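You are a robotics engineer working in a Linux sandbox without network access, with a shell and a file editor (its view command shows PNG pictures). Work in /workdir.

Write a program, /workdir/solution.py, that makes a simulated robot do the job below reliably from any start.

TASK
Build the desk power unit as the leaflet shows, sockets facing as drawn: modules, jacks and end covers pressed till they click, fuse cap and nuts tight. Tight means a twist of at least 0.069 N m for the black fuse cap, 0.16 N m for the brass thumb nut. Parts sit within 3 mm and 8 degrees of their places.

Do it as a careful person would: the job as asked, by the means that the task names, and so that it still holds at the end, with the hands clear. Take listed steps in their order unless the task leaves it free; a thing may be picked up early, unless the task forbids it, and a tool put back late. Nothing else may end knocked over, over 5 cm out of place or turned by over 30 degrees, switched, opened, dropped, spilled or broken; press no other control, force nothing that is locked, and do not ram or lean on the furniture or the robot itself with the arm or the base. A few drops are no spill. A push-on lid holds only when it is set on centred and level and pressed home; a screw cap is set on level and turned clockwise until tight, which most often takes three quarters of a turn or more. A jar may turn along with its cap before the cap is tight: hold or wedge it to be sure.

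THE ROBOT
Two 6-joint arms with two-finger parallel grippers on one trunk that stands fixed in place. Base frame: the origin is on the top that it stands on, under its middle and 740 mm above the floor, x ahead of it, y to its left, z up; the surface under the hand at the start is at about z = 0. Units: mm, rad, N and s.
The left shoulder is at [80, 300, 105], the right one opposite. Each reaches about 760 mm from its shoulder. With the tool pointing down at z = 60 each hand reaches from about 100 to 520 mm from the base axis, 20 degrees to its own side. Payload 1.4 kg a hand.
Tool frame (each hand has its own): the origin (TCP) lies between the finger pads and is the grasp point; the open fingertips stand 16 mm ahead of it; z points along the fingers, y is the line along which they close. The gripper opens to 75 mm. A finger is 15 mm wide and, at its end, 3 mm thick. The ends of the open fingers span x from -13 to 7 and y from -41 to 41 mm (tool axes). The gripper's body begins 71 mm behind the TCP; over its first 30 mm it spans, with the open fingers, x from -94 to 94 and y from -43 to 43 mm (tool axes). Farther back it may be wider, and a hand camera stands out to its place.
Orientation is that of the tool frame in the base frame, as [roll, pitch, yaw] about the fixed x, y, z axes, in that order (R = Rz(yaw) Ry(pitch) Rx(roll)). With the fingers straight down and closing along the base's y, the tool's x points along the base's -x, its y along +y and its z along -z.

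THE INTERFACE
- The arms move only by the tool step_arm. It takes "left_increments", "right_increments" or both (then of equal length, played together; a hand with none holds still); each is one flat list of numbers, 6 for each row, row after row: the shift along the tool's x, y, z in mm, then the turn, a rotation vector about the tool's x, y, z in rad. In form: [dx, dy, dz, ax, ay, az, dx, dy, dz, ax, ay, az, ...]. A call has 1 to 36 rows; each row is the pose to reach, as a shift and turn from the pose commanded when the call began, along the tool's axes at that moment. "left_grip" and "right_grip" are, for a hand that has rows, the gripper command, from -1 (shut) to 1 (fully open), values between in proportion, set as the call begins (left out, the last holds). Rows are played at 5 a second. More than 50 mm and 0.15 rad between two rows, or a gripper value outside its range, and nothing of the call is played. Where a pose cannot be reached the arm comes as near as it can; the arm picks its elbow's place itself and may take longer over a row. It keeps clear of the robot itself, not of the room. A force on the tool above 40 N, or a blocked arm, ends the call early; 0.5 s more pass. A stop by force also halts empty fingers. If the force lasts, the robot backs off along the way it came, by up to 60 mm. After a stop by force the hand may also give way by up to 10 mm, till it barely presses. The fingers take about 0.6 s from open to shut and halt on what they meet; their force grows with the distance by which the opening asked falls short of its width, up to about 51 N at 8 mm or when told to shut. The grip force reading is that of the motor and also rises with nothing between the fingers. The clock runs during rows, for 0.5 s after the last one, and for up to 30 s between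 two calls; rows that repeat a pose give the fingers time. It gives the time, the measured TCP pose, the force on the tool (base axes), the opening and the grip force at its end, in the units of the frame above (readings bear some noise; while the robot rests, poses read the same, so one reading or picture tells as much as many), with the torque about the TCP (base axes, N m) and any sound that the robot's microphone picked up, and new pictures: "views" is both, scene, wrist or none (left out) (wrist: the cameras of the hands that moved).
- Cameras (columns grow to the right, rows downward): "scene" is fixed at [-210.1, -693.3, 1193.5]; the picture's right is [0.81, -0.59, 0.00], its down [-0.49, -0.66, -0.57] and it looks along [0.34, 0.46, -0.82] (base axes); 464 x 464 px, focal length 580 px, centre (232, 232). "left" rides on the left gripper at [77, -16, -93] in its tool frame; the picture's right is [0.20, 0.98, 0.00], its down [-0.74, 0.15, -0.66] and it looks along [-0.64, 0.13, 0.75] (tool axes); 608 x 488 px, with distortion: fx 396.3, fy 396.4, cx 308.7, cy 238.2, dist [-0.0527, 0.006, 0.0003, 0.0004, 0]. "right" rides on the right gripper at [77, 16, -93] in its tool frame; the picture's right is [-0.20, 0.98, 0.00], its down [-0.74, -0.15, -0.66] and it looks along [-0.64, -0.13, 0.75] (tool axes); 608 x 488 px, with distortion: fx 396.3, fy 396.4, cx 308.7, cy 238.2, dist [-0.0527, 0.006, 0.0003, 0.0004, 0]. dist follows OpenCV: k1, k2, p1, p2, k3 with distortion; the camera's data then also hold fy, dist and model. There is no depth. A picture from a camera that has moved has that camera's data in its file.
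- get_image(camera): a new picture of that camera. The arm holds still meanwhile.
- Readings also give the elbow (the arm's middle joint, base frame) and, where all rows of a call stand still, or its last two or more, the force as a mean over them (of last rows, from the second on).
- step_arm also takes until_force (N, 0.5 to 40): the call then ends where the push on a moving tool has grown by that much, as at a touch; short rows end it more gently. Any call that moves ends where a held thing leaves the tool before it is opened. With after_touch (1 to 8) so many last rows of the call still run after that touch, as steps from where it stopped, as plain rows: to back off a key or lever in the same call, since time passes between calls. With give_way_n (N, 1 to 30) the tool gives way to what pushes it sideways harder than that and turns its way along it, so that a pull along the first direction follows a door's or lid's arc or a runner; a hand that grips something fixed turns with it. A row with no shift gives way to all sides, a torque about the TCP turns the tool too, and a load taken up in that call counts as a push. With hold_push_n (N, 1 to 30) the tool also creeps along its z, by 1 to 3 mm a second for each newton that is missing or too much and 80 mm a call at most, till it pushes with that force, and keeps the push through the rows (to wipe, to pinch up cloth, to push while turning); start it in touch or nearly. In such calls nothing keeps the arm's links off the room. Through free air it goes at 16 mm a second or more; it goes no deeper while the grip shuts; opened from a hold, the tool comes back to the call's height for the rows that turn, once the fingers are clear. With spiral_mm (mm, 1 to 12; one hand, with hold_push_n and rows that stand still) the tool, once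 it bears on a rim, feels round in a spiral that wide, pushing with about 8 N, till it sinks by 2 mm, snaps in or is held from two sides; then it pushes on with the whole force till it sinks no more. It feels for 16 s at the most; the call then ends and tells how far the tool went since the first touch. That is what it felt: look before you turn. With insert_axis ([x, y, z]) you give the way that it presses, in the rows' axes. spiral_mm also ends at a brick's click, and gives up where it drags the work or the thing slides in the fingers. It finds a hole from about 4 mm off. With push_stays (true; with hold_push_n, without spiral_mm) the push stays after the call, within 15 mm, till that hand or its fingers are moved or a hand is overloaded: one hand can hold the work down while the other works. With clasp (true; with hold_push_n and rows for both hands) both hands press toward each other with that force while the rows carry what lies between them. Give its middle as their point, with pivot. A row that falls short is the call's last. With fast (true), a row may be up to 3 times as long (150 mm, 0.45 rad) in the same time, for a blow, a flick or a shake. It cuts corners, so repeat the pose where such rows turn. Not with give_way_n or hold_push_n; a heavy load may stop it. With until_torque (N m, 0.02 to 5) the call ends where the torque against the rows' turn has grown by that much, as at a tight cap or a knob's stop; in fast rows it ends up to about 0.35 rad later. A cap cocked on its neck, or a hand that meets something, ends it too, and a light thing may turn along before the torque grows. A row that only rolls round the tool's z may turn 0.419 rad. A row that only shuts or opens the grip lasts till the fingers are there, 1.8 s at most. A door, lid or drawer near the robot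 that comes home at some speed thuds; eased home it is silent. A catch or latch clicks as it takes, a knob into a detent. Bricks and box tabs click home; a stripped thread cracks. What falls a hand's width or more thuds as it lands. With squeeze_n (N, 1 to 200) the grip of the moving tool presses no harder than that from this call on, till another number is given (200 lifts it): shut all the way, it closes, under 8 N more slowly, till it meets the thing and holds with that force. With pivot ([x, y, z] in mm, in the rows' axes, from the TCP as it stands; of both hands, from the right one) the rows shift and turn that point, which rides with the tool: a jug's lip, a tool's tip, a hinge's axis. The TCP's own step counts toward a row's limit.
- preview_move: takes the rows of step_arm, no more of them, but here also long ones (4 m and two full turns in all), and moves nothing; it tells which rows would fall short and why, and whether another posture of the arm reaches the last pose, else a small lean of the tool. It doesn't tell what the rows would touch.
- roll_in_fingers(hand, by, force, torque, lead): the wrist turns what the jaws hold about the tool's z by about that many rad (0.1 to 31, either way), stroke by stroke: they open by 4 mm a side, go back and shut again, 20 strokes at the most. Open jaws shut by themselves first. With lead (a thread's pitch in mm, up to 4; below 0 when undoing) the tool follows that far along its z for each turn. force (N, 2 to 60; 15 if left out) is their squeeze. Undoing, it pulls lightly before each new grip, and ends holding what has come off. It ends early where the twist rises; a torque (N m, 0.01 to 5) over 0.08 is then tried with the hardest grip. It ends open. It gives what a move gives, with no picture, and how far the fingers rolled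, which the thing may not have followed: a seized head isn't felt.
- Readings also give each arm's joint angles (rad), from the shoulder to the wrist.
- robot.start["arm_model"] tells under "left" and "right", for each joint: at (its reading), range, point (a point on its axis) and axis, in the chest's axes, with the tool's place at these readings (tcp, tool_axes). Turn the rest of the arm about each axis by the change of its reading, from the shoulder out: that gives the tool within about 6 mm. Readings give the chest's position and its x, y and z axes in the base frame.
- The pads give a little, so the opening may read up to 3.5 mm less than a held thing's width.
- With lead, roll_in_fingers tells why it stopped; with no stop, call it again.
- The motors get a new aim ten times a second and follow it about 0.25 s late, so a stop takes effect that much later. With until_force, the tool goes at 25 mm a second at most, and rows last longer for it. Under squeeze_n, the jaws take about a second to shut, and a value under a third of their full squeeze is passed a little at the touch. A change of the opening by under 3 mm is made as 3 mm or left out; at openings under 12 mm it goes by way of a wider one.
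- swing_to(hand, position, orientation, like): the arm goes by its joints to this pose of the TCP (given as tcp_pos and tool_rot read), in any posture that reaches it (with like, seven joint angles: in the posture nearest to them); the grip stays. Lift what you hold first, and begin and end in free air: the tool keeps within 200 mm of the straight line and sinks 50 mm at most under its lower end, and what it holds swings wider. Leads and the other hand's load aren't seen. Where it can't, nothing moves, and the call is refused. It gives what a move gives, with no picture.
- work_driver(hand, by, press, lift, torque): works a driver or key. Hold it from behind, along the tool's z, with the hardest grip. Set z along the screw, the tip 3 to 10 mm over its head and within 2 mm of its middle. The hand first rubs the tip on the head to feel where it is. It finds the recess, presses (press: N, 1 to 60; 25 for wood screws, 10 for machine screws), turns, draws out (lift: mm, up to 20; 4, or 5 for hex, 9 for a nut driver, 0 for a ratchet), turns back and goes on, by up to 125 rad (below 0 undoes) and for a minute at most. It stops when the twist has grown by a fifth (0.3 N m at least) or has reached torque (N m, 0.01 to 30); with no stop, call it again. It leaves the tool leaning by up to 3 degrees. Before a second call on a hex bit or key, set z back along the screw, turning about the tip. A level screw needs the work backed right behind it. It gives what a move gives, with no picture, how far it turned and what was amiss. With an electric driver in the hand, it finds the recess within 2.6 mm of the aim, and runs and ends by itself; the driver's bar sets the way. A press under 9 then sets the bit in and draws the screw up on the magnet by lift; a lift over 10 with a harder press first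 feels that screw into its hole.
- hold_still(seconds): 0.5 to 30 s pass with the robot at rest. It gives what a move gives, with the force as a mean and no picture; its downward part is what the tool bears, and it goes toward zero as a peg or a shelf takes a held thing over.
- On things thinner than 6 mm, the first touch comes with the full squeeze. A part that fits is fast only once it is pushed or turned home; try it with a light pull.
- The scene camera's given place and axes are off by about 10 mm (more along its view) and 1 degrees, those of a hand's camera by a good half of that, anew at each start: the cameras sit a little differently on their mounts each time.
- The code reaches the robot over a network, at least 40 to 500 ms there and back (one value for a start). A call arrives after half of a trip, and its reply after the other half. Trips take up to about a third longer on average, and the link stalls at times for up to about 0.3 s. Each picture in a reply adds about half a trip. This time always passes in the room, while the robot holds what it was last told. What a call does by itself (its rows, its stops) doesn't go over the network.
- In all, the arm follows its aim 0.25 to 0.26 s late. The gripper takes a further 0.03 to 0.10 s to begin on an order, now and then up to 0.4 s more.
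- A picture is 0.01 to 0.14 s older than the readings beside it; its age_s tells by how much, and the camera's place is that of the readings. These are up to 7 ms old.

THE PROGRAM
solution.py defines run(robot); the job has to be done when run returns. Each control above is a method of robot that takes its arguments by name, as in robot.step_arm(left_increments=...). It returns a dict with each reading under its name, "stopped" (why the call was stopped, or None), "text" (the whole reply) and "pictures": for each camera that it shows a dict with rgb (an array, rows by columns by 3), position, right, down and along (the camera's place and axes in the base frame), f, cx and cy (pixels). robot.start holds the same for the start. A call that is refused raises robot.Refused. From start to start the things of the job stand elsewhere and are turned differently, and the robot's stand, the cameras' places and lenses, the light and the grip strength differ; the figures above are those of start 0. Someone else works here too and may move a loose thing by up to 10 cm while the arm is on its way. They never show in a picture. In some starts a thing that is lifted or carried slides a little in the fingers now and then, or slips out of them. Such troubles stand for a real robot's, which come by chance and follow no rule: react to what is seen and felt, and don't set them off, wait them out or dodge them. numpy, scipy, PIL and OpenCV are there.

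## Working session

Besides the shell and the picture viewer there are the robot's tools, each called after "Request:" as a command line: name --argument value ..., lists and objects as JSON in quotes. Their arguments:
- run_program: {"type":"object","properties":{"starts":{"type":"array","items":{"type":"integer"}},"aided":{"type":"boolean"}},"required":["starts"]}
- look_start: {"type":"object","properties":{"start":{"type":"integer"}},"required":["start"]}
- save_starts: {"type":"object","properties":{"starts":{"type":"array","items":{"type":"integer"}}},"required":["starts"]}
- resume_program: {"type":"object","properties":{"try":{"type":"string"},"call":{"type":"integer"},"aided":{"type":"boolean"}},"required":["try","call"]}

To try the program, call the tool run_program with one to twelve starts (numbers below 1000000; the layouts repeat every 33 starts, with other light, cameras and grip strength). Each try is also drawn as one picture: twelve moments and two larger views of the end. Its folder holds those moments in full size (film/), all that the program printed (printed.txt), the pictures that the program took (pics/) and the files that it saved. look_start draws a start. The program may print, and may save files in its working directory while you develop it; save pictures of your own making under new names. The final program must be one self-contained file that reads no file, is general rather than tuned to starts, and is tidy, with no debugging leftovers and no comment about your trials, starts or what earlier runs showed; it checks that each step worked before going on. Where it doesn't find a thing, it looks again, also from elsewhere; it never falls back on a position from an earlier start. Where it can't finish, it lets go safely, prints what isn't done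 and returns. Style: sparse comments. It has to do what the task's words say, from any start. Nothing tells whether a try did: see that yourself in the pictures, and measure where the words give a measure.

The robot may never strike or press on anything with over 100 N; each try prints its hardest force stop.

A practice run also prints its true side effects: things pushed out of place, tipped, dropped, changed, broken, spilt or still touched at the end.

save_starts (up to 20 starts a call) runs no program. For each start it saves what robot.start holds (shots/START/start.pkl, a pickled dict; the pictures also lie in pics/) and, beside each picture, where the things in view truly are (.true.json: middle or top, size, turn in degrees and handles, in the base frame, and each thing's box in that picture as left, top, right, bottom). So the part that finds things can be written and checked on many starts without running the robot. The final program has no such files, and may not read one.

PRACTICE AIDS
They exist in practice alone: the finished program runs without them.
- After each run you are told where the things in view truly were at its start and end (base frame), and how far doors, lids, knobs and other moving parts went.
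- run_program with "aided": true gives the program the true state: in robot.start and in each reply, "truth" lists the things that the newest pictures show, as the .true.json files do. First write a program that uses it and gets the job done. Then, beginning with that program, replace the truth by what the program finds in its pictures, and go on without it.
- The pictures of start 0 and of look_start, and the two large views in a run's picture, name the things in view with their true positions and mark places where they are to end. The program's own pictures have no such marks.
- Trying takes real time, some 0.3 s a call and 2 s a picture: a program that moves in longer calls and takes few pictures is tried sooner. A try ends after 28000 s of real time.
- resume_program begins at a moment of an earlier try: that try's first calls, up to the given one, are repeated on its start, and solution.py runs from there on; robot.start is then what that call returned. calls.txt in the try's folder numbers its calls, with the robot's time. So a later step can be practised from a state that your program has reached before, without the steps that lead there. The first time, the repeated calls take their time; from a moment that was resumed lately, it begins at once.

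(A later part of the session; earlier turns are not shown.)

Request:
run_program --starts '[21,22,27,31,2,3,4,5,9,12]'

```text
start 21: the program ran to its end; ended at 3086 s after 991 calls; force stops 0; side effects: none; picture: runs/049_start21/film.png
truly, at the start (base frame, mm): cartridge fuse middle [437.0, -325.0, 21.0], turned -85.0 degrees; fascia frame middle [385.0, -60.0, 9.0], turned -91.0 degrees; black switch module middle [463.0, 6.0, 11.0], turned 19.0 degrees; yellow fuse module middle [174.0, 312.0, 23.0], turned -84.0 degrees; white socket module middle [237.0, 359.0, 20.0], turned -96.0 degrees; white socket module middle [381.0, 245.0, 20.0], turned 133.0 degrees; white socket module middle [327.0, 325.0, 20.0], turned -80.0 degrees; red socket module middle [461.0, 219.0, 20.0], turned -43.0 degrees; grey charger module middle [552.0, 346.0, 11.0], turned -11.0 degrees; black data module middle [126.0, -74.0, 20.0], turned -112.0 degrees; blue number module middle [243.0, -359.0, 11.0], turned 70.0 degrees; blue data jack middle [638.0, -216.0, 7.0], turned -18.0 degrees; green data jack middle [242.0, -437.0, 7.0], turned 57.0 degrees; orange data jack middle [537.0, -525.0, 7.0], turned -149.0 degrees; purple data jack middle [458.0, -216.0, 7.0], turned 136.0 degrees; black fuse cap middle [513.0, -356.0, 10.0], turned 159.0 degrees
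truly, at the end (base frame, mm): fascia frame middle [283.0, -53.0, 37.0], turned -90.0 degrees; black switch module middle [282.0, 117.0, 28.0], turned 89.0 degrees; yellow fuse module middle [282.0, 94.0, 29.0], turned -90.0 degrees; white socket module middle [282.0, -29.0, 26.0], turned -91.0 degrees; white socket module middle [282.0, 16.0, 26.0], turned -90.0 degrees; white socket module middle [282.0, 61.0, 26.0], turned -90.0 degrees; red socket module middle [282.0, -74.0, 26.0], turned -90.0 degrees; black data module middle [283.0, -165.0, 26.0], turned -90.0 degrees; blue number module middle [283.0, -221.0, 26.0], turned -90.0 degrees; blue data jack middle [283.0, -133.0, 42.0], turned -89.0 degrees; green data jack middle [283.0, -154.0, 42.0], turned 90.0 degrees; orange data jack middle [283.0, -175.0, 42.0], turned 90.0 degrees; purple data jack middle [283.0, -196.0, 42.0], turned 90.0 degrees; black fuse cap middle [282.0, 94.0, 56.0], turned -143.0 degrees; brass thumb nut middle [281.0, 146.0, 52.0], turned -2.0 degrees; black end cover middle [281.0, 171.0, 26.0], turned 90.0 degrees

start 22: the program ran to its end; ended at 3532 s after 1117 calls; force stops 0; side effects: none; picture: runs/049_start22/film.png
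truly, at the start (base frame, mm): cartridge fuse middle [477.0, -304.0, 21.0], turned -124.0 degrees; fascia frame middle [389.0, -52.0, 9.0], turned -90.0 degrees; black switch module middle [182.0, 168.0, 22.0], turned -70.0 degrees; white socket module middle [296.0, 395.0, 20.0], turned -86.0 degrees; white socket module middle [380.0, 218.0, 20.0], turned -69.0 degrees; white socket module middle [449.0, 252.0, 20.0], turned -88.0 degrees; red socket module middle [471.0, 34.0, 20.0], turned -41.0 degrees; grey charger module middle [491.0, 398.0, 11.0], turned 123.0 degrees; black data module middle [192.0, -356.0, 20.0], turned 141.0 degrees; blue number module middle [481.0, -507.0, 11.0], turned 170.0 degrees; blue data jack middle [559.0, -322.0, 7.0], turned -151.0 degrees; green data jack middle [137.0, -94.0, 7.0], turned -109.0 degrees; orange data jack middle [458.0, -141.0, 7.0], turned 71.0 degrees; purple data jack middle [329.0, -372.0, 7.0], turned -144.0 degrees; black fuse cap middle [275.0, -320.0, 10.0], turned 4.0 degrees; brass thumb nut middle [467.0, -237.0, 7.0], turned -88.0 degrees
truly, at the end (base frame, mm): fascia frame middle [283.0, -53.0, 37.0], turned -90.0 degrees; black switch module middle [283.0, 117.0, 28.0], turned -91.0 degrees; yellow fuse module middle [283.0, 94.0, 29.0], turned -91.0 degrees; white socket module middle [283.0, 60.0, 26.0], turned -90.0 degrees; white socket module middle [283.0, -30.0, 26.0], turned -90.0 degrees; white socket module middle [283.0, 15.0, 26.0], turned -90.0 degrees; red socket module middle [283.0, -75.0, 26.0], turned -90.0 degrees; grey charger module middle [283.0, -108.0, 26.0], turned -90.0 degrees; black data module middle [283.0, -165.0, 26.0], turned -90.0 degrees; blue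 number module middle [283.0, -221.0, 26.0], turned -91.0 degrees; blue data jack middle [283.0, -134.0, 42.0], turned -90.0 degrees; green data jack middle [283.0, -155.0, 42.0], turned -88.0 degrees; orange data jack middle [283.0, -176.0, 42.0], turned 92.0 degrees; purple data jack middle [283.0, -197.0, 42.0], turned 90.0 degrees; black fuse cap middle [283.0, 94.0, 56.0], turned 159.0 degrees; brass thumb nut middle [283.0, 145.0, 52.0], turned 107.0 degrees

start 27: the program ran to its end; ended at 3331 s after 1087 calls; force stops 0; side effects: none; picture: runs/049_start27/film.png
truly, at the start (base frame, mm): cartridge fuse middle [444.0, -244.0, 21.0], turned -58.0 degrees; fascia frame middle [421.0, 60.0, 9.0], turned -93.0 degrees; black switch module middle [160.0, 101.0, 11.0], turned 154.0 degrees; yellow fuse module middle [168.0, 400.0, 11.0], turned -32.0 degrees; white socket module middle [264.0, 487.0, 20.0], turned -50.0 degrees; white socket module middle [289.0, 344.0, 20.0], turned -106.0 degrees; white socket module middle [373.0, 358.0, 20.0], turned -95.0 degrees; red socket module middle [608.0, 297.0, 20.0], turned -146.0 degrees; grey charger module middle [366.0, 520.0, 11.0], turned 98.0 degrees; black data module middle [182.0, -12.0, 20.0], turned 97.0 degrees; blue number module middle [137.0, -170.0, 11.0], turned 43.0 degrees; blue data jack middle [493.0, -418.0, 7.0], turned 139.0 degrees; green data jack middle [498.0, 30.0, 7.0], turned -86.0 degrees; orange data jack middle [379.0, -295.0, 7.0], turned -161.0 degrees; purple data jack middle [234.0, -334.0, 7.0], turned 93.0 degrees; black fuse cap middle [388.0, -384.0, 10.0], turned -100.0 degrees
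truly, at the end (base frame, mm): fascia frame middle [285.0, 48.0, 37.0], turned -90.0 degrees; black switch module middle [286.0, 216.0, 28.0], turned -91.0 degrees; yellow fuse module middle [286.0, 194.0, 29.0], turned 88.0 degrees; white socket module middle [285.0, 70.0, 26.0], turned -91.0 degrees; white socket module middle [285.0, 115.0, 26.0], turned -91.0 degrees; white socket module middle [286.0, 160.0, 26.0], turned -91.0 degrees; red socket module middle [285.0, 25.0, 26.0], turned -91.0 degrees; grey charger module middle [285.0, -8.0, 26.0], turned 89.0 degrees; black fuse cap middle [286.0, 194.0, 56.0], turned -23.0 degrees; brass thumb nut middle [286.0, 245.0, 52.0], turned -160.0 degrees; black end cover middle [284.0, -175.0, 26.0], turned 90.0 degrees; brass thumb nut middle [284.0, -150.0, 52.0], turned 24.0 degrees; black end cover middle [286.0, 271.0, 26.0], turned -90.0 degrees; drilled wooden block middle [444.0, -244.0, 8.0], turned -58.0 degrees; power unit housing middle [285.0, 48.0, 27.0], turned -90.0 degrees

start 31: the program ran to its end; ended at 3019 s after 1022 calls; force stops 0; side effects: none; picture: runs/049_start31/film.png
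truly, at the start (base frame, mm): fascia frame middle [372.0, 42.0, 9.0], turned -92.0 degrees; black switch module middle [145.0, 101.0, 11.0], turned 26.0 degrees; yellow fuse module middle [174.0, 307.0, 23.0], turned -110.0 degrees; white socket module middle [164.0, 389.0, 20.0], turned -74.0 degrees; white socket module middle [267.0, 329.0, 20.0], turned 57.0 degrees; white socket module middle [353.0, 427.0, 20.0], turned -108.0 degrees; red socket module middle [387.0, 332.0, 20.0], turned 127.0 degrees; grey charger module middle [276.0, 438.0, 20.0], turned -97.0 degrees; black data module middle [105.0, -92.0, 20.0], turned -118.0 degrees; blue number module middle [375.0, -315.0, 11.0], turned 132.0 degrees; blue data jack middle [367.0, -211.0, 7.0], turned 169.0 degrees; green data jack middle [206.0, 24.0, 7.0], turned -69.0 degrees; orange data jack middle [322.0, -252.0, 7.0], turned 79.0 degrees; purple data jack middle [487.0, -313.0, 7.0], turned 80.0 degrees; black fuse cap middle [551.0, -337.0, 10.0], turned -48.0 degrees; brass thumb nut middle [590.0, -243.0, 7.0], turned 170.0 degrees
truly, at the end (base frame, mm): fascia frame middle [283.0, 48.0, 37.0], turned -90.0 degrees; black switch module middle [283.0, 217.0, 28.0], turned -90.0 degrees; yellow fuse module middle [283.0, 194.0, 29.0], turned 89.0 degrees; white socket module middle [283.0, 71.0, 26.0], turned -91.0 degrees; white socket module middle [283.0, 161.0, 26.0], turned -91.0 degrees; white socket module middle [283.0, 116.0, 26.0], turned -91.0 degrees; red socket module middle [283.0, 26.0, 26.0], turned -90.0 degrees; grey charger module middle [283.0, -8.0, 26.0], turned 89.0 degrees; black data module middle [283.0, -64.0, 26.0], turned -90.0 degrees; blue number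 module middle [283.0, -121.0, 26.0], turned -89.0 degrees; purple data jack middle [283.0, -96.0, 42.0], turned -88.0 degrees; black fuse cap middle [283.0, 194.0, 56.0], turned 51.0 degrees; brass thumb nut middle [283.0, -149.0, 52.0], turned 2.0 degrees; black end cover middle [283.0, 271.0, 26.0], turned 90.0 degrees; brass thumb nut middle [283.0, 246.0, 52.0], turned 36.0 degrees; black end cover middle [283.0, -175.0, 26.0], turned 90.0 degrees

start 2: the program ran to its end; ended at 2221 s after 654 calls; force stops 0; side effects: none; picture: runs/049_start2/film.png
truly, at the start (base frame, mm): cartridge fuse middle [444.0, -178.0, 21.0], turned -97.0 degrees; fascia frame middle [368.0, 42.0, 9.0], turned -91.0 degrees; black switch module middle [568.0, 368.0, 11.0], turned -107.0 degrees; yellow fuse module middle [154.0, 289.0, 23.0], turned -70.0 degrees; white socket module middle [184.0, 432.0, 20.0], turned -93.0 degrees; white socket module middle [392.0, 343.0, 20.0], turned -93.0 degrees; white socket module middle [337.0, 410.0, 20.0], turned -111.0 degrees; red socket module middle [474.0, 222.0, 20.0], turned -64.0 degrees; grey charger module middle [413.0, 581.0, 11.0], turned 148.0 degrees; black data module middle [618.0, -379.0, 20.0], turned 155.0 degrees; blue number module middle [376.0, -267.0, 11.0], turned -87.0 degrees; green data jack middle [284.0, -293.0, 7.0], turned 112.0 degrees; orange data jack middle [518.0, -207.0, 7.0], turned 38.0 degrees; purple data jack middle [354.0, -423.0, 7.0], turned 96.0 degrees; black fuse cap middle [444.0, -343.0, 10.0], turned -98.0 degrees; brass thumb nut middle [183.0, -13.0, 7.0], turned 130.0 degrees
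truly, at the end (base frame, mm): fascia frame middle [346.0, 22.0, 9.0], turned -90.0 degrees; black switch module middle [284.0, 217.0, 28.0], turned 90.0 degrees; yellow fuse module middle [284.0, 194.0, 29.0], turned -91.0 degrees; white socket module middle [284.0, 70.0, 26.0], turned -91.0 degrees; white socket module middle [284.0, 160.0, 26.0], turned -91.0 degrees; white socket module middle [284.0, 115.0, 26.0], turned -91.0 degrees; red socket module middle [284.0, 25.0, 26.0], turned -89.0 degrees; grey charger module middle [284.0, -8.0, 26.0], turned 90.0 degrees; black data module middle [284.0, -64.0, 26.0], turned -90.0 degrees; blue number module middle [284.0, -121.0, 26.0], turned -89.0 degrees; blue data jack middle [284.0, -33.0, 42.0], turned -90.0 degrees; green data jack middle [284.0, -54.0, 42.0], turned -89.0 degrees; orange data jack middle [284.0, -75.0, 42.0], turned -90.0 degrees; purple data jack middle [284.0, -96.0, 42.0], turned -90.0 degrees; black fuse cap middle [284.0, 194.0, 56.0], turned -23.0 degrees; brass thumb nut middle [183.0, -13.0, 7.0], turned 130.0 degrees

start 3: the program ran to its end; ended at 3763 s after 1173 calls; force stops 0; side effects: none; picture: runs/049_start3/film.png
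truly, at the start (base frame, mm): cartridge fuse middle [537.0, -167.0, 21.0], turned -92.0 degrees; fascia frame middle [385.0, 60.0, 9.0], turned 88.0 degrees; black switch module middle [477.0, 169.0, 11.0], turned 136.0 degrees; yellow fuse module middle [203.0, 347.0, 23.0], turned -61.0 degrees; white socket module middle [146.0, 438.0, 20.0], turned -118.0 degrees; white socket module middle [363.0, 327.0, 20.0], turned -14.0 degrees; white socket module middle [340.0, 482.0, 20.0], turned -67.0 degrees; red socket module middle [530.0, 367.0, 20.0], turned -19.0 degrees; grey charger module middle [339.0, 597.0, 11.0], turned 116.0 degrees; black data module middle [320.0, -356.0, 20.0], turned 2.0 degrees; blue data jack middle [584.0, -263.0, 7.0], turned -150.0 degrees; green data jack middle [206.0, -197.0, 7.0], turned -109.0 degrees; orange data jack middle [468.0, -61.0, 7.0], turned -8.0 degrees; purple data jack middle [144.0, 73.0, 7.0], turned -16.0 degrees; black fuse cap middle [241.0, -263.0, 10.0], turned -135.0 degrees; brass thumb nut middle [411.0, -241.0, 7.0], turned -6.0 degrees
truly, at the end (base frame, mm): fascia frame middle [284.0, 99.0, 37.0], turned -90.0 degrees; white socket module middle [284.0, 211.0, 26.0], turned -90.0 degrees; white socket module middle [284.0, 121.0, 26.0], turned -90.0 degrees; white socket module middle [284.0, 166.0, 26.0], turned -90.0 degrees; red socket module middle [284.0, 76.0, 26.0], turned -90.0 degrees; grey charger module middle [284.0, 42.0, 26.0], turned -90.0 degrees; black data module middle [284.0, -15.0, 26.0], turned -90.0 degrees; blue number module middle [284.0, -71.0, 26.0], turned -90.0 degrees; blue data jack middle [284.0, 17.0, 42.0], turned 90.0 degrees; green data jack middle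 [284.0, -4.0, 42.0], turned 88.0 degrees; orange data jack middle [284.0, -25.0, 42.0], turned 90.0 degrees; purple data jack middle [284.0, -46.0, 42.0], turned -91.0 degrees; black fuse cap middle [284.0, 244.0, 56.0], turned 3.0 degrees; brass thumb nut middle [284.0, -99.0, 52.0], turned -108.0 degrees; black end cover middle [284.0, 321.0, 26.0], turned -90.0 degrees; brass thumb nut middle [284.0, 296.0, 52.0], turned 103.0 degrees

start 4: the program ran to its end; ended at 3455 s after 1055 calls; force stops 0; side effects: none; picture: runs/049_start4/film.png
truly, at the start (base frame, mm): cartridge fuse middle [474.0, -132.0, 21.0], turned -83.0 degrees; fascia frame middle [381.0, 77.0, 9.0], turned -86.0 degrees; black switch module middle [171.0, 317.0, 11.0], turned -13.0 degrees; white socket module middle [307.0, 616.0, 20.0], turned -110.0 degrees; white socket module middle [456.0, 356.0, 20.0], turned -125.0 degrees; white socket module middle [309.0, 488.0, 20.0], turned 102.0 degrees; red socket module middle [554.0, 426.0, 20.0], turned 59.0 degrees; grey charger module middle [382.0, 647.0, 11.0], turned -145.0 degrees; black data module middle [143.0, -115.0, 20.0], turned 103.0 degrees; blue number module middle [527.0, -236.0, 11.0], turned -158.0 degrees; blue data jack middle [565.0, -303.0, 7.0], turned -174.0 degrees; green data jack middle [118.0, -24.0, 7.0], turned -127.0 degrees; orange data jack middle [170.0, -258.0, 7.0], turned -2.0 degrees; purple data jack middle [464.0, -28.0, 7.0], turned -118.0 degrees; brass thumb nut middle [467.0, 21.0, 7.0], turned -24.0 degrees; black end cover middle [443.0, 461.0, 9.0], turned -59.0 degrees
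truly, at the end (base frame, mm): fascia frame middle [283.0, 149.0, 37.0], turned 90.0 degrees; black data module middle [284.0, 36.0, 26.0], turned -90.0 degrees; blue number module middle [283.0, -21.0, 26.0], turned -90.0 degrees; orange data jack middle [283.0, 26.0, 42.0], turned -88.0 degrees; purple data jack middle [283.0, 5.0, 42.0], turned 88.0 degrees; black fuse cap middle [284.0, 294.0, 56.0], turned -28.0 degrees; brass thumb nut middle [283.0, -49.0, 52.0], turned -18.0 degrees; black end cover middle [283.0, -75.0, 26.0], turned 90.0 degrees; brass thumb nut middle [284.0, 346.0, 52.0], turned 42.0 degrees; black end cover middle [284.0, 371.0, 26.0], turned -91.0 degrees; power unit housing middle [284.0, 148.0, 27.0], turned -90.0 degrees; green plug middle [310.0, -498.0, 6.0], turned -90.0 degrees; green patch lead middle [188.0, -515.0, 3.0]; green plug middle [310.0, -532.0, 6.0], turned -90.0 degrees; drilled wooden block middle [474.0, -132.0, 8.0], turned -83.0 degrees; power unit leaflet middle [633.0, 148.0, 133.0], turned -90.0 degrees

start 5: the program ran to its end; ended at 1277 s after 476 calls; force stops 0; side effects: none; picture: runs/049_start5/film.png
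truly, at the start (base frame, mm): cartridge fuse middle [526.0, -274.0, 21.0], turned -106.0 degrees; fascia frame middle [454.0, 1.0, 9.0], turned 87.0 degrees; black switch module middle [194.0, 253.0, 22.0], turned -81.0 degrees; yellow fuse module middle [254.0, 328.0, 23.0], turned -78.0 degrees; white socket module middle [382.0, 270.0, 20.0], turned -71.0 degrees; white socket module middle [273.0, 424.0, 20.0], turned -79.0 degrees; red socket module middle [502.0, 274.0, 20.0], turned 21.0 degrees; grey charger module middle [324.0, 511.0, 11.0], turned -9.0 degrees; black data module middle [173.0, -107.0, 20.0], turned -66.0 degrees; blue number module middle [298.0, -288.0, 11.0], turned 155.0 degrees; blue data jack middle [232.0, -308.0, 7.0], turned -94.0 degrees; green data jack middle [383.0, -359.0, 7.0], turned -8.0 degrees; black fuse cap middle [279.0, -378.0, 10.0], turned -142.0 degrees; brass thumb nut middle [355.0, -55.0, 7.0], turned 110.0 degrees; black end cover middle [356.0, 413.0, 9.0], turned 180.0 degrees; brass thumb nut middle [520.0, -389.0, 7.0], turned -144.0 degrees
truly, at the end (base frame, mm): cartridge fuse middle [526.0, -274.0, 21.0], turned -106.0 degrees; fascia frame middle [455.0, 1.0, 9.0], turned 87.0 degrees; black switch module middle [284.0, 172.0, 28.0], turned -91.0 degrees; yellow fuse module middle [284.0, 150.0, 29.0], turned 90.0 degrees; white socket module middle [283.0, 26.0, 26.0], turned -91.0 degrees; white socket module middle [284.0, 116.0, 26.0], turned -91.0 degrees; white socket module middle [283.0, 71.0, 26.0], turned -91.0 degrees; red socket module middle [283.0, -19.0, 26.0], turned -91.0 degrees; grey charger module middle [283.0, -53.0, 26.0], turned 89.0 degrees; black data module middle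 [283.0, -109.0, 26.0], turned -90.0 degrees; blue number module middle [282.0, -165.0, 26.0], turned -90.0 degrees; blue data jack middle [283.0, -78.0, 42.0], turned -89.0 degrees; green data jack middle [283.0, -99.0, 42.0], turned -92.0 degrees; orange data jack middle [283.0, -120.0, 42.0], turned 90.0 degrees; purple data jack middle [360.0, -167.0, 7.0], turned 38.0 degrees; black fuse cap middle [279.0, -378.0, 10.0], turned -142.0 degrees

start 9: the program ran to its end; ended at 1595 s after 519 calls; force stops 0; side effects: none; picture: runs/049_start9/film.png
truly, at the start (base frame, mm): fascia frame middle [292.0, 78.0, 9.0], turned -95.0 degrees; black switch module middle [395.0, 267.0, 11.0], turned -21.0 degrees; yellow fuse module middle [203.0, 462.0, 23.0], turned -83.0 degrees; white socket module middle [124.0, 570.0, 20.0], turned -96.0 degrees; white socket module middle [484.0, 365.0, 20.0], turned -22.0 degrees; white socket module middle [273.0, 347.0, 20.0], turned -104.0 degrees; red socket module middle [365.0, 376.0, 20.0], turned -75.0 degrees; grey charger module middle [393.0, 591.0, 11.0], turned -20.0 degrees; black data module middle [304.0, -411.0, 20.0], turned -134.0 degrees; blue data jack middle [373.0, -251.0, 7.0], turned -13.0 degrees; green data jack middle [70.0, -62.0, 7.0], turned -157.0 degrees; orange data jack middle [-31.0, -120.0, 7.0], turned -162.0 degrees; purple data jack middle [147.0, -344.0, 7.0], turned 136.0 degrees; black fuse cap middle [390.0, -120.0, 10.0], turned 80.0 degrees; brass thumb nut middle [379.0, 115.0, 7.0], turned 141.0 degrees; black end cover middle [400.0, 434.0, 20.0], turned -96.0 degrees
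truly, at the end (base frame, mm): fascia frame middle [298.0, 77.0, 9.0], turned -94.0 degrees; black switch module middle [184.0, 267.0, 28.0], turned -90.0 degrees; yellow fuse module middle [184.0, 244.0, 29.0], turned -90.0 degrees; white socket module middle [184.0, 121.0, 26.0], turned -90.0 degrees; white socket module middle [184.0, 211.0, 26.0], turned -90.0 degrees; white socket module middle [184.0, 166.0, 26.0], turned -90.0 degrees; red socket module middle [184.0, 76.0, 26.0], turned -90.0 degrees; grey charger module middle [184.0, 42.0, 26.0], turned -91.0 degrees; black data module middle [184.0, -14.0, 26.0], turned -90.0 degrees; blue number module middle [184.0, -71.0, 26.0], turned -90.0 degrees; blue data jack middle [184.0, 17.0, 42.0], turned -88.0 degrees; green data jack middle [184.0, -4.0, 42.0], turned 91.0 degrees; orange data jack middle [184.0, -25.0, 42.0], turned -90.0 degrees; black fuse cap middle [184.0, 245.0, 58.0], turned 10.0 degrees; brass thumb nut middle [379.0, 115.0, 7.0], turned 141.0 degrees; black end cover middle [400.0, 434.0, 20.0], turned -96.0 degrees

start 12: the program ran to its end; ended at 3482 s after 865 calls; force stops 0; side effects: none; picture: runs/049_start12/film.png
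truly, at the start (base frame, mm): fascia frame middle [372.0, -49.0, 9.0], turned -87.0 degrees; black switch module middle [468.0, 119.0, 11.0], turned -16.0 degrees; yellow fuse module middle [229.0, 236.0, 23.0], turned -109.0 degrees; white socket module middle [214.0, 423.0, 20.0], turned -107.0 degrees; white socket module middle [345.0, 223.0, 20.0], turned -100.0 degrees; white socket module middle [328.0, 301.0, 20.0], turned -77.0 degrees; red socket module middle [444.0, 236.0, 20.0], turned -49.0 degrees; grey charger module middle [296.0, 415.0, 20.0], turned -79.0 degrees; black data module middle [196.0, -528.0, 20.0], turned -115.0 degrees; blue number module middle [137.0, -186.0, 11.0], turned -72.0 degrees; blue data jack middle [260.0, -443.0, 7.0], turned 139.0 degrees; green data jack middle [463.0, -238.0, 7.0], turned -141.0 degrees; orange data jack middle [530.0, -294.0, 7.0], turned -104.0 degrees; purple data jack middle [165.0, -290.0, 7.0], turned -9.0 degrees; black fuse cap middle [433.0, -492.0, 10.0], turned 176.0 degrees; brass thumb nut middle [453.0, -283.0, 7.0], turned -173.0 degrees
truly, at the end (base frame, mm): fascia frame middle [339.0, -42.0, 29.0], turned -88.0 degrees; black switch module middle [284.0, 117.0, 28.0], turned 90.0 degrees; yellow fuse module middle [284.0, 94.0, 29.0], turned 91.0 degrees; white socket module middle [284.0, 61.0, 26.0], turned -90.0 degrees; white socket module middle [284.0, 16.0, 26.0], turned -91.0 degrees; black data module middle [284.0, -165.0, 26.0], turned -90.0 degrees; blue number module middle [284.0, -221.0, 26.0], turned -91.0 degrees; green data jack middle [284.0, -154.0, 42.0], turned 90.0 degrees; orange data jack middle [284.0, -175.0, 42.0], turned 92.0 degrees; purple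 data jack middle [284.0, -196.0, 42.0], turned 91.0 degrees; black fuse cap middle [284.0, 94.0, 56.0], turned -109.0 degrees; brass thumb nut middle [453.0, -283.0, 7.0], turned -173.0 degrees; black end cover middle [428.0, 328.0, 20.0], turned -107.0 degrees; brass thumb nut middle [217.0, -364.0, 7.0], turned -72.0 degrees; black end cover middle [404.0, 410.0, 9.0], turned -143.0 degrees; drilled wooden block middle [464.0, -393.0, 8.0], turned -56.0 degrees
```

```bash
cd /workdir; ls; ls runs | tail -30; for s in 2 5 9 12; do echo "=== $s"; grep -E "^####|forced drop|PROBE.*FOUND|trying again|DRAG|GIVING|END|Error" runs/049_start$s/trace.txt | cut -c1-190 | tail -22; done
```

```text
bak
mk
pics
runs
shots
solution.py
src
start0
tmp
047_start1
047_start21
047_start22
047_start23
047_start24
047_start26
047_start27
047_start29
047_start31
047_start32
048_start0
048_start21
048_start22
048_start23
048_start24
048_start26
048_start27
048_start29
048_start31
048_start32
049_start12
049_start2
049_start21
049_start22
049_start27
049_start3
049_start31
049_start4
049_start5
049_start9
=== 2
#### STEP 12 purple jack
#### STEP 13 fuse
#### STEP 14 fuse cap
leant: forced drop at [279. 101.  95.] 8 12
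trying again: the held thing left the tool
  537 PROBE 16s FOUND fuse cap [277. 101.  56.] [ 0. -0.  1.] 0.97
#### STEP 15 fascia frame
leant: forced drop at [350.  40.  86.] 2 5
trying again: the held thing left the tool
trying again: no hand can bring the fascia frame to its place
  601 PROBE 69s FOUND fascia frame [346.  41.  10.] [-0.01  0.01  1.  ] 1.17
trying again: no hand can bring the fascia frame to its place
trying again: the left hand does not get down to the fascia frame
trying again: no hand can bring the fascia frame to its place
trying again: no hand can bring the fascia frame to its place
trying again: no hand can bring the fascia frame to its place
trying again: no hand can bring the fascia frame to its place
trying again: no hand can bring the fascia frame to its place
trying again: no hand can bring the fascia frame to its place
trying again: stopped in row 7 (left hand): the force on the tool changed by as much as was asked; the commanded pose now lies on the row's line, as far along as the tool got
GIVING UP the left hand does not get down to the fascia frame
END built 15 t=2221.3
=== 5
#### STEP 6 charger module
leant: forced drop at [309.  -9.  98.] 22 26
trying again: the held thing left the tool
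#### STEP 7 data module
#### STEP 8 number module
#### STEP 9 blue jack
#### STEP 10 green jack
#### STEP 11 orange jack
leant: forced drop at [ 330. -187.   90.] 9 15
trying again: the held thing left the tool
trying again: the orange jack has not clicked home
trying again: the orange jack has not clicked home
trying again: the orange jack has not clicked home
trying again: the orange jack has not clicked home
trying again: the orange jack has not clicked home
trying again: the orange jack has not clicked home
trying again: the orange jack has not clicked home
trying again: the orange jack has not clicked home
trying again: the orange jack has not clicked home
trying again: the orange jack has not clicked home
GIVING UP the orange jack has not clicked home
END built 12 t=1277.1
=== 9
#### STEP 8 number module
#### STEP 9 blue jack
#### STEP 10 green jack
#### STEP 11 orange jack
leant: forced drop at [235.  10.  85.] 16 19
trying again: the held thing left the tool
#### STEP 12 purple jack
#### STEP 13 fuse
#### STEP 14 fuse cap
trying again: the left hand fell short
trying again: the left hand fell short
trying again: the left hand fell short
trying again: the left hand fell short
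trying again: the left hand fell short
trying again: the left hand fell short
trying again: the left hand fell short
trying again: the left hand fell short
trying again: the left hand fell short
trying again: the left hand fell short
trying again: the left hand fell short
GIVING UP the left hand fell short
END built 15 t=1595.2
=== 12
leant: forced drop at [ 296. -294.   90.] 9 18
trying again: the held thing left the tool
#### STEP 13 fuse
#### STEP 14 fuse cap
#### STEP 15 fascia frame
leant: forced drop at [296. -48.  87.] 4 6
trying again: the held thing left the tool
trying again: the fascia frame is nowhere to be seen
trying again: the fascia frame is nowhere to be seen
  702 PROBE 24s FOUND fascia frame [346. -45.  32.] [-0.01  0.93 -0.37] 0.85
trying again: no hand can bring the fascia frame to its place
  706 PROBE 29s FOUND fascia frame [337. -45.  29.] [-0.  1.  0.] 1.28
trying again: no hand can bring the fascia frame to its place
trying again: the fascia frame is nowhere to be seen
trying again: the fascia frame is nowhere to be seen
  771 PROBE 48s FOUND fascia frame [338. -44.  28.] [ 0.01 -1.    0.01] 1.28
trying again: no hand can bring the fascia frame to its place
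trying again: the fascia frame is nowhere to be seen
trying again: the fascia frame is nowhere to be seen
trying again: the fascia frame is nowhere to be seen
GIVING UP the fascia frame is nowhere to be seen
END built 15 t=3482.2
```

```bash
cd /workdir; cat tmp/s.sh; tmp/s.sh 049_start5 11 | cut -c1-200 | head -120
```

```text
#!/bin/bash
# tmp/s.sh run step [pattern] [lines]
sed -n "/^#### STEP $2 /,/^#### STEP $(($2+1)) /p" /workdir/runs/$1/trace.txt | grep -E "${3:-take|put|sight|HEIGHT|twist|heard|hold_push|trying|inspect|REVISE}" | sed 's/slack.*unit/unit/; s/ M \[.*//; s/insert_axis.*moved/moved/; s/  */ /g' | cut -c1-${5:-130} | head -${4:-50}
 take orange jack at [ 221. -254. 7.] up 0.0 right tilt 0 w 17 cost 3.5 via [[380.0, -376.0], [380.0, -360.0]]
 366 inspect orange jack True [ 0. 0.01 -0. 0.02 0. -0. ] orange jack 1.21
 put [ 380. -376. 7.] up 0.0 tipped 0 tilt 0
 take orange jack at [ 380. -360. 7.] up 0.0 right tilt -45 w 17 cost 2.2 via [[380.0, -360.0]]
 376 inspect orange jack True [ 0. 0. 0.01 0.01 0. -0. ] orange jack 1.15
 put [ 380. -360. 0.] up 1.0 tipped 8 tilt 37
 take orange jack at [ 377. -358. 16.] up 1.0 right tilt -8 w 17 cost 0.5 via []
 384 inspect orange jack True [0. 0. 0. 0. 0. 0.01] orange jack 1.28
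 put [ 380. -360. 0.] up 1.0 tipped 0 tilt -8
 take orange jack at [ 381. -359. 16.] up 1.0 right tilt 7 w 17 cost 1.3 via []
 393 inspect orange jack True [-0. -0. 0. 0. 0. -0.01] orange jack 1.32
trying again: the held thing left the tool
 402 REVISE +orange jack[ 383. -309. 8.] +fuse cap[ 300. -309. 10.]
 take orange jack at [ 383. -309. 8.] up 0.0 right tilt -0 w 15 cost 3.7 via [[400.0, -396.0], [140.0, -60.0]]
 403 inspect orange jack True [-0.01 0. 0. 0. 0.06 -0. ] orange jack 1.03
 put [ 400. -396. 8.] up 0.0 tipped 0 tilt -0
 410 REVISE -fuse cap[ 299. -309. 10.]
 take orange jack at [ 400. -380. 8.] up 0.0 right tilt -45 w 15 cost 2.3 via [[140.0, -60.0]]
 414 inspect orange jack True [-0.02 0. -0.01 0. 0.03 -0. ] orange jack 1.06
 put [140. -60. 0.] up 1.0 tipped 8 tilt 37
 take orange jack at [140. -59. 16.] up 1.0 left tilt -23 w 17 cost 1.7 via []
 425 inspect orange jack True [ 0. -0. 0. 0. 0. -0.06] orange jack 1.38
 429 sight [-1.6 -2.3 37.2] tilt [0. 0.2]
 430 sight [ 0.6 -1.1 23.9] tilt [-0.5 -0.1]
 437 sight [-2.9 -0.3 4.2] tilt [32.1 -0.2]
 440 HEIGHT orange jack 1.4 sup 0.92 unit 0.83 [283.4 -2. -90.5]
 442 HEIGHT orange jack 9.6 sup 0.68 unit 0.64 [282.5 -0.3 -90.6]
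 [444] heard: snap
 444 wait (12,) {'hold_push_n': 30, 'moved [ -2.8 -4.2 -16.7] gap 10.4 0.9 F [0.6, 4.3, 32.3]
 445 HEIGHT orange jack 7.4 sup 0.91 unit 0.63 [282.2 -1.5 -90.7]
trying again: the orange jack has not clicked home
 447 wait (12,) {'hold_push_n': 30, 'moved [ -2. -3.3 -14.6] gap 10.4 0.0 F [-1.0, 6.3, 34.3]
 448 HEIGHT orange jack 7.1 sup 0.89 unit 0.61 [282.2 -1.6 -90.7]
trying again: the orange jack has not clicked home
 450 wait (12,) {'hold_push_n': 30, 'moved [ -2.1 -2.9 -15.5] gap 10.4 0.4 F [0.9, 4.9, 29.9]
 451 HEIGHT orange jack 7.0 sup 0.9 unit 0.61 [282.2 -1.6 -90.6]
trying again: the orange jack has not clicked home
 453 wait (12,) {'hold_push_n': 30, 'moved [ -2.1 -3.2 -15.2] gap 10.4 0.5 F [-0.2, 5.5, 31.5]
 454 HEIGHT orange jack 7.3 sup 0.89 unit 0.61 [282.3 -1.8 -90.6]
trying again: the orange jack has not clicked home
 456 wait (12,) {'hold_push_n': 30, 'moved [ -2.3 -2.4 -16.1] gap 10.4 0.1 F [-0.6, 4.7, 29.6]
 457 HEIGHT orange jack 7.2 sup 0.91 unit 0.60 [282.2 -1.8 -90.6]
trying again: the orange jack has not clicked home
 459 wait (12,) {'hold_push_n': 30, 'moved [ -2.7 -3.7 -14.8] gap 10.4 0.0 F [-1.6, 3.0, 27.7]
 460 HEIGHT orange jack 7.6 sup 0.88 unit 0.60 [282.2 -2. -90.6]
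trying again: the orange jack has not clicked home
 462 wait (12,) {'hold_push_n': 30, 'moved [ -2.9 -3.4 -15.3] gap 10.4 0.0 F [-0.5, 4.6, 28.8]
 463 HEIGHT orange jack 7.4 sup 0.9 unit 0.59 [282.2 -1.9 -90.6]
trying again: the orange jack has not clicked home
 465 wait (12,) {'hold_push_n': 30, 'moved [ -2.7 -2.8 -12.3] gap 10.4 0.5 F [-0.4, 4.2, 30.4]
```

```bash
cd /workdir; tmp/s.sh 049_start9 14 | cut -c1-200 | head -90; wc -l src/*.py
```

```text
 take fuse cap at [ 388. -119. 10.] up 1.0 left tilt -23 w 21 cost 1.3 via [[200.0, 500.0]]
 473 inspect fuse cap True [-0.03 0.02 0. 0. 0. 4.26] fuse cap 1.22
 put [200. 500. 0.] up 1.0 tipped 0 tilt -23
 take fuse cap at [201. 499. 10.] up 1.0 left tilt 0 w 21 cost 0.1 via []
 481 inspect fuse cap True [ 0.03 -0.03 0. 0. 0. 4.27] fuse cap 1.17
 485 sight [-0.5 0.9 22.9] tilt [0.1 0.3]
 486 sight [-0.6 0.4 9.1] tilt [ 0.3 -1. ]
 489 sight [ 0. -0.2 3.2] tilt [ 0.1 -0.5]
 490 twist arc 248 tq 0.10 turned -193 False
 491 sight [-0.1 0.1 2.2] tilt [ 0.1 -0.4]
 493 HEIGHT fuse cap 1.6 sup 0.89 unit 0.83 [182. 98.5 -90.3]
trying again: the left hand fell short
trying again: the left hand fell short
trying again: the left hand fell short
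trying again: the left hand fell short
trying again: the left hand fell short
trying again: the left hand fell short
trying again: the left hand fell short
trying again: the left hand fell short
trying again: the left hand fell short
trying again: the left hand fell short
trying again: the left hand fell short
   159 src/10_geom.py
    82 src/20_shapes.py
    94 src/25_parts.py
   255 src/30_vision.py
   123 src/35_colour.py
   201 src/40_arm.py
    61 src/50_calib.py
   206 src/55_find.py
   191 src/60_world.py
    94 src/62_propped.py
   171 src/65_moves.py
   203 src/70_route.py
   330 src/75_hands.py
   277 src/80_job.py
    12 src/90_run.py
   188 src/dev.py
    45 src/x1.py
    12 src/x10.py
    25 src/x11.py
    13 src/x12.py
    26 src/x13.py
    42 src/x14.py
    31 src/x15.py
    14 src/x2.py
    10 src/x3.py
    15 src/x4.py
    74 src/x5.py
    68 src/x6.py
     7 src/x7.py
     5 src/x8.py
    28 src/x9.py
    84 src/xbase.py
    28 src/xbase2.py
  3174 total
```

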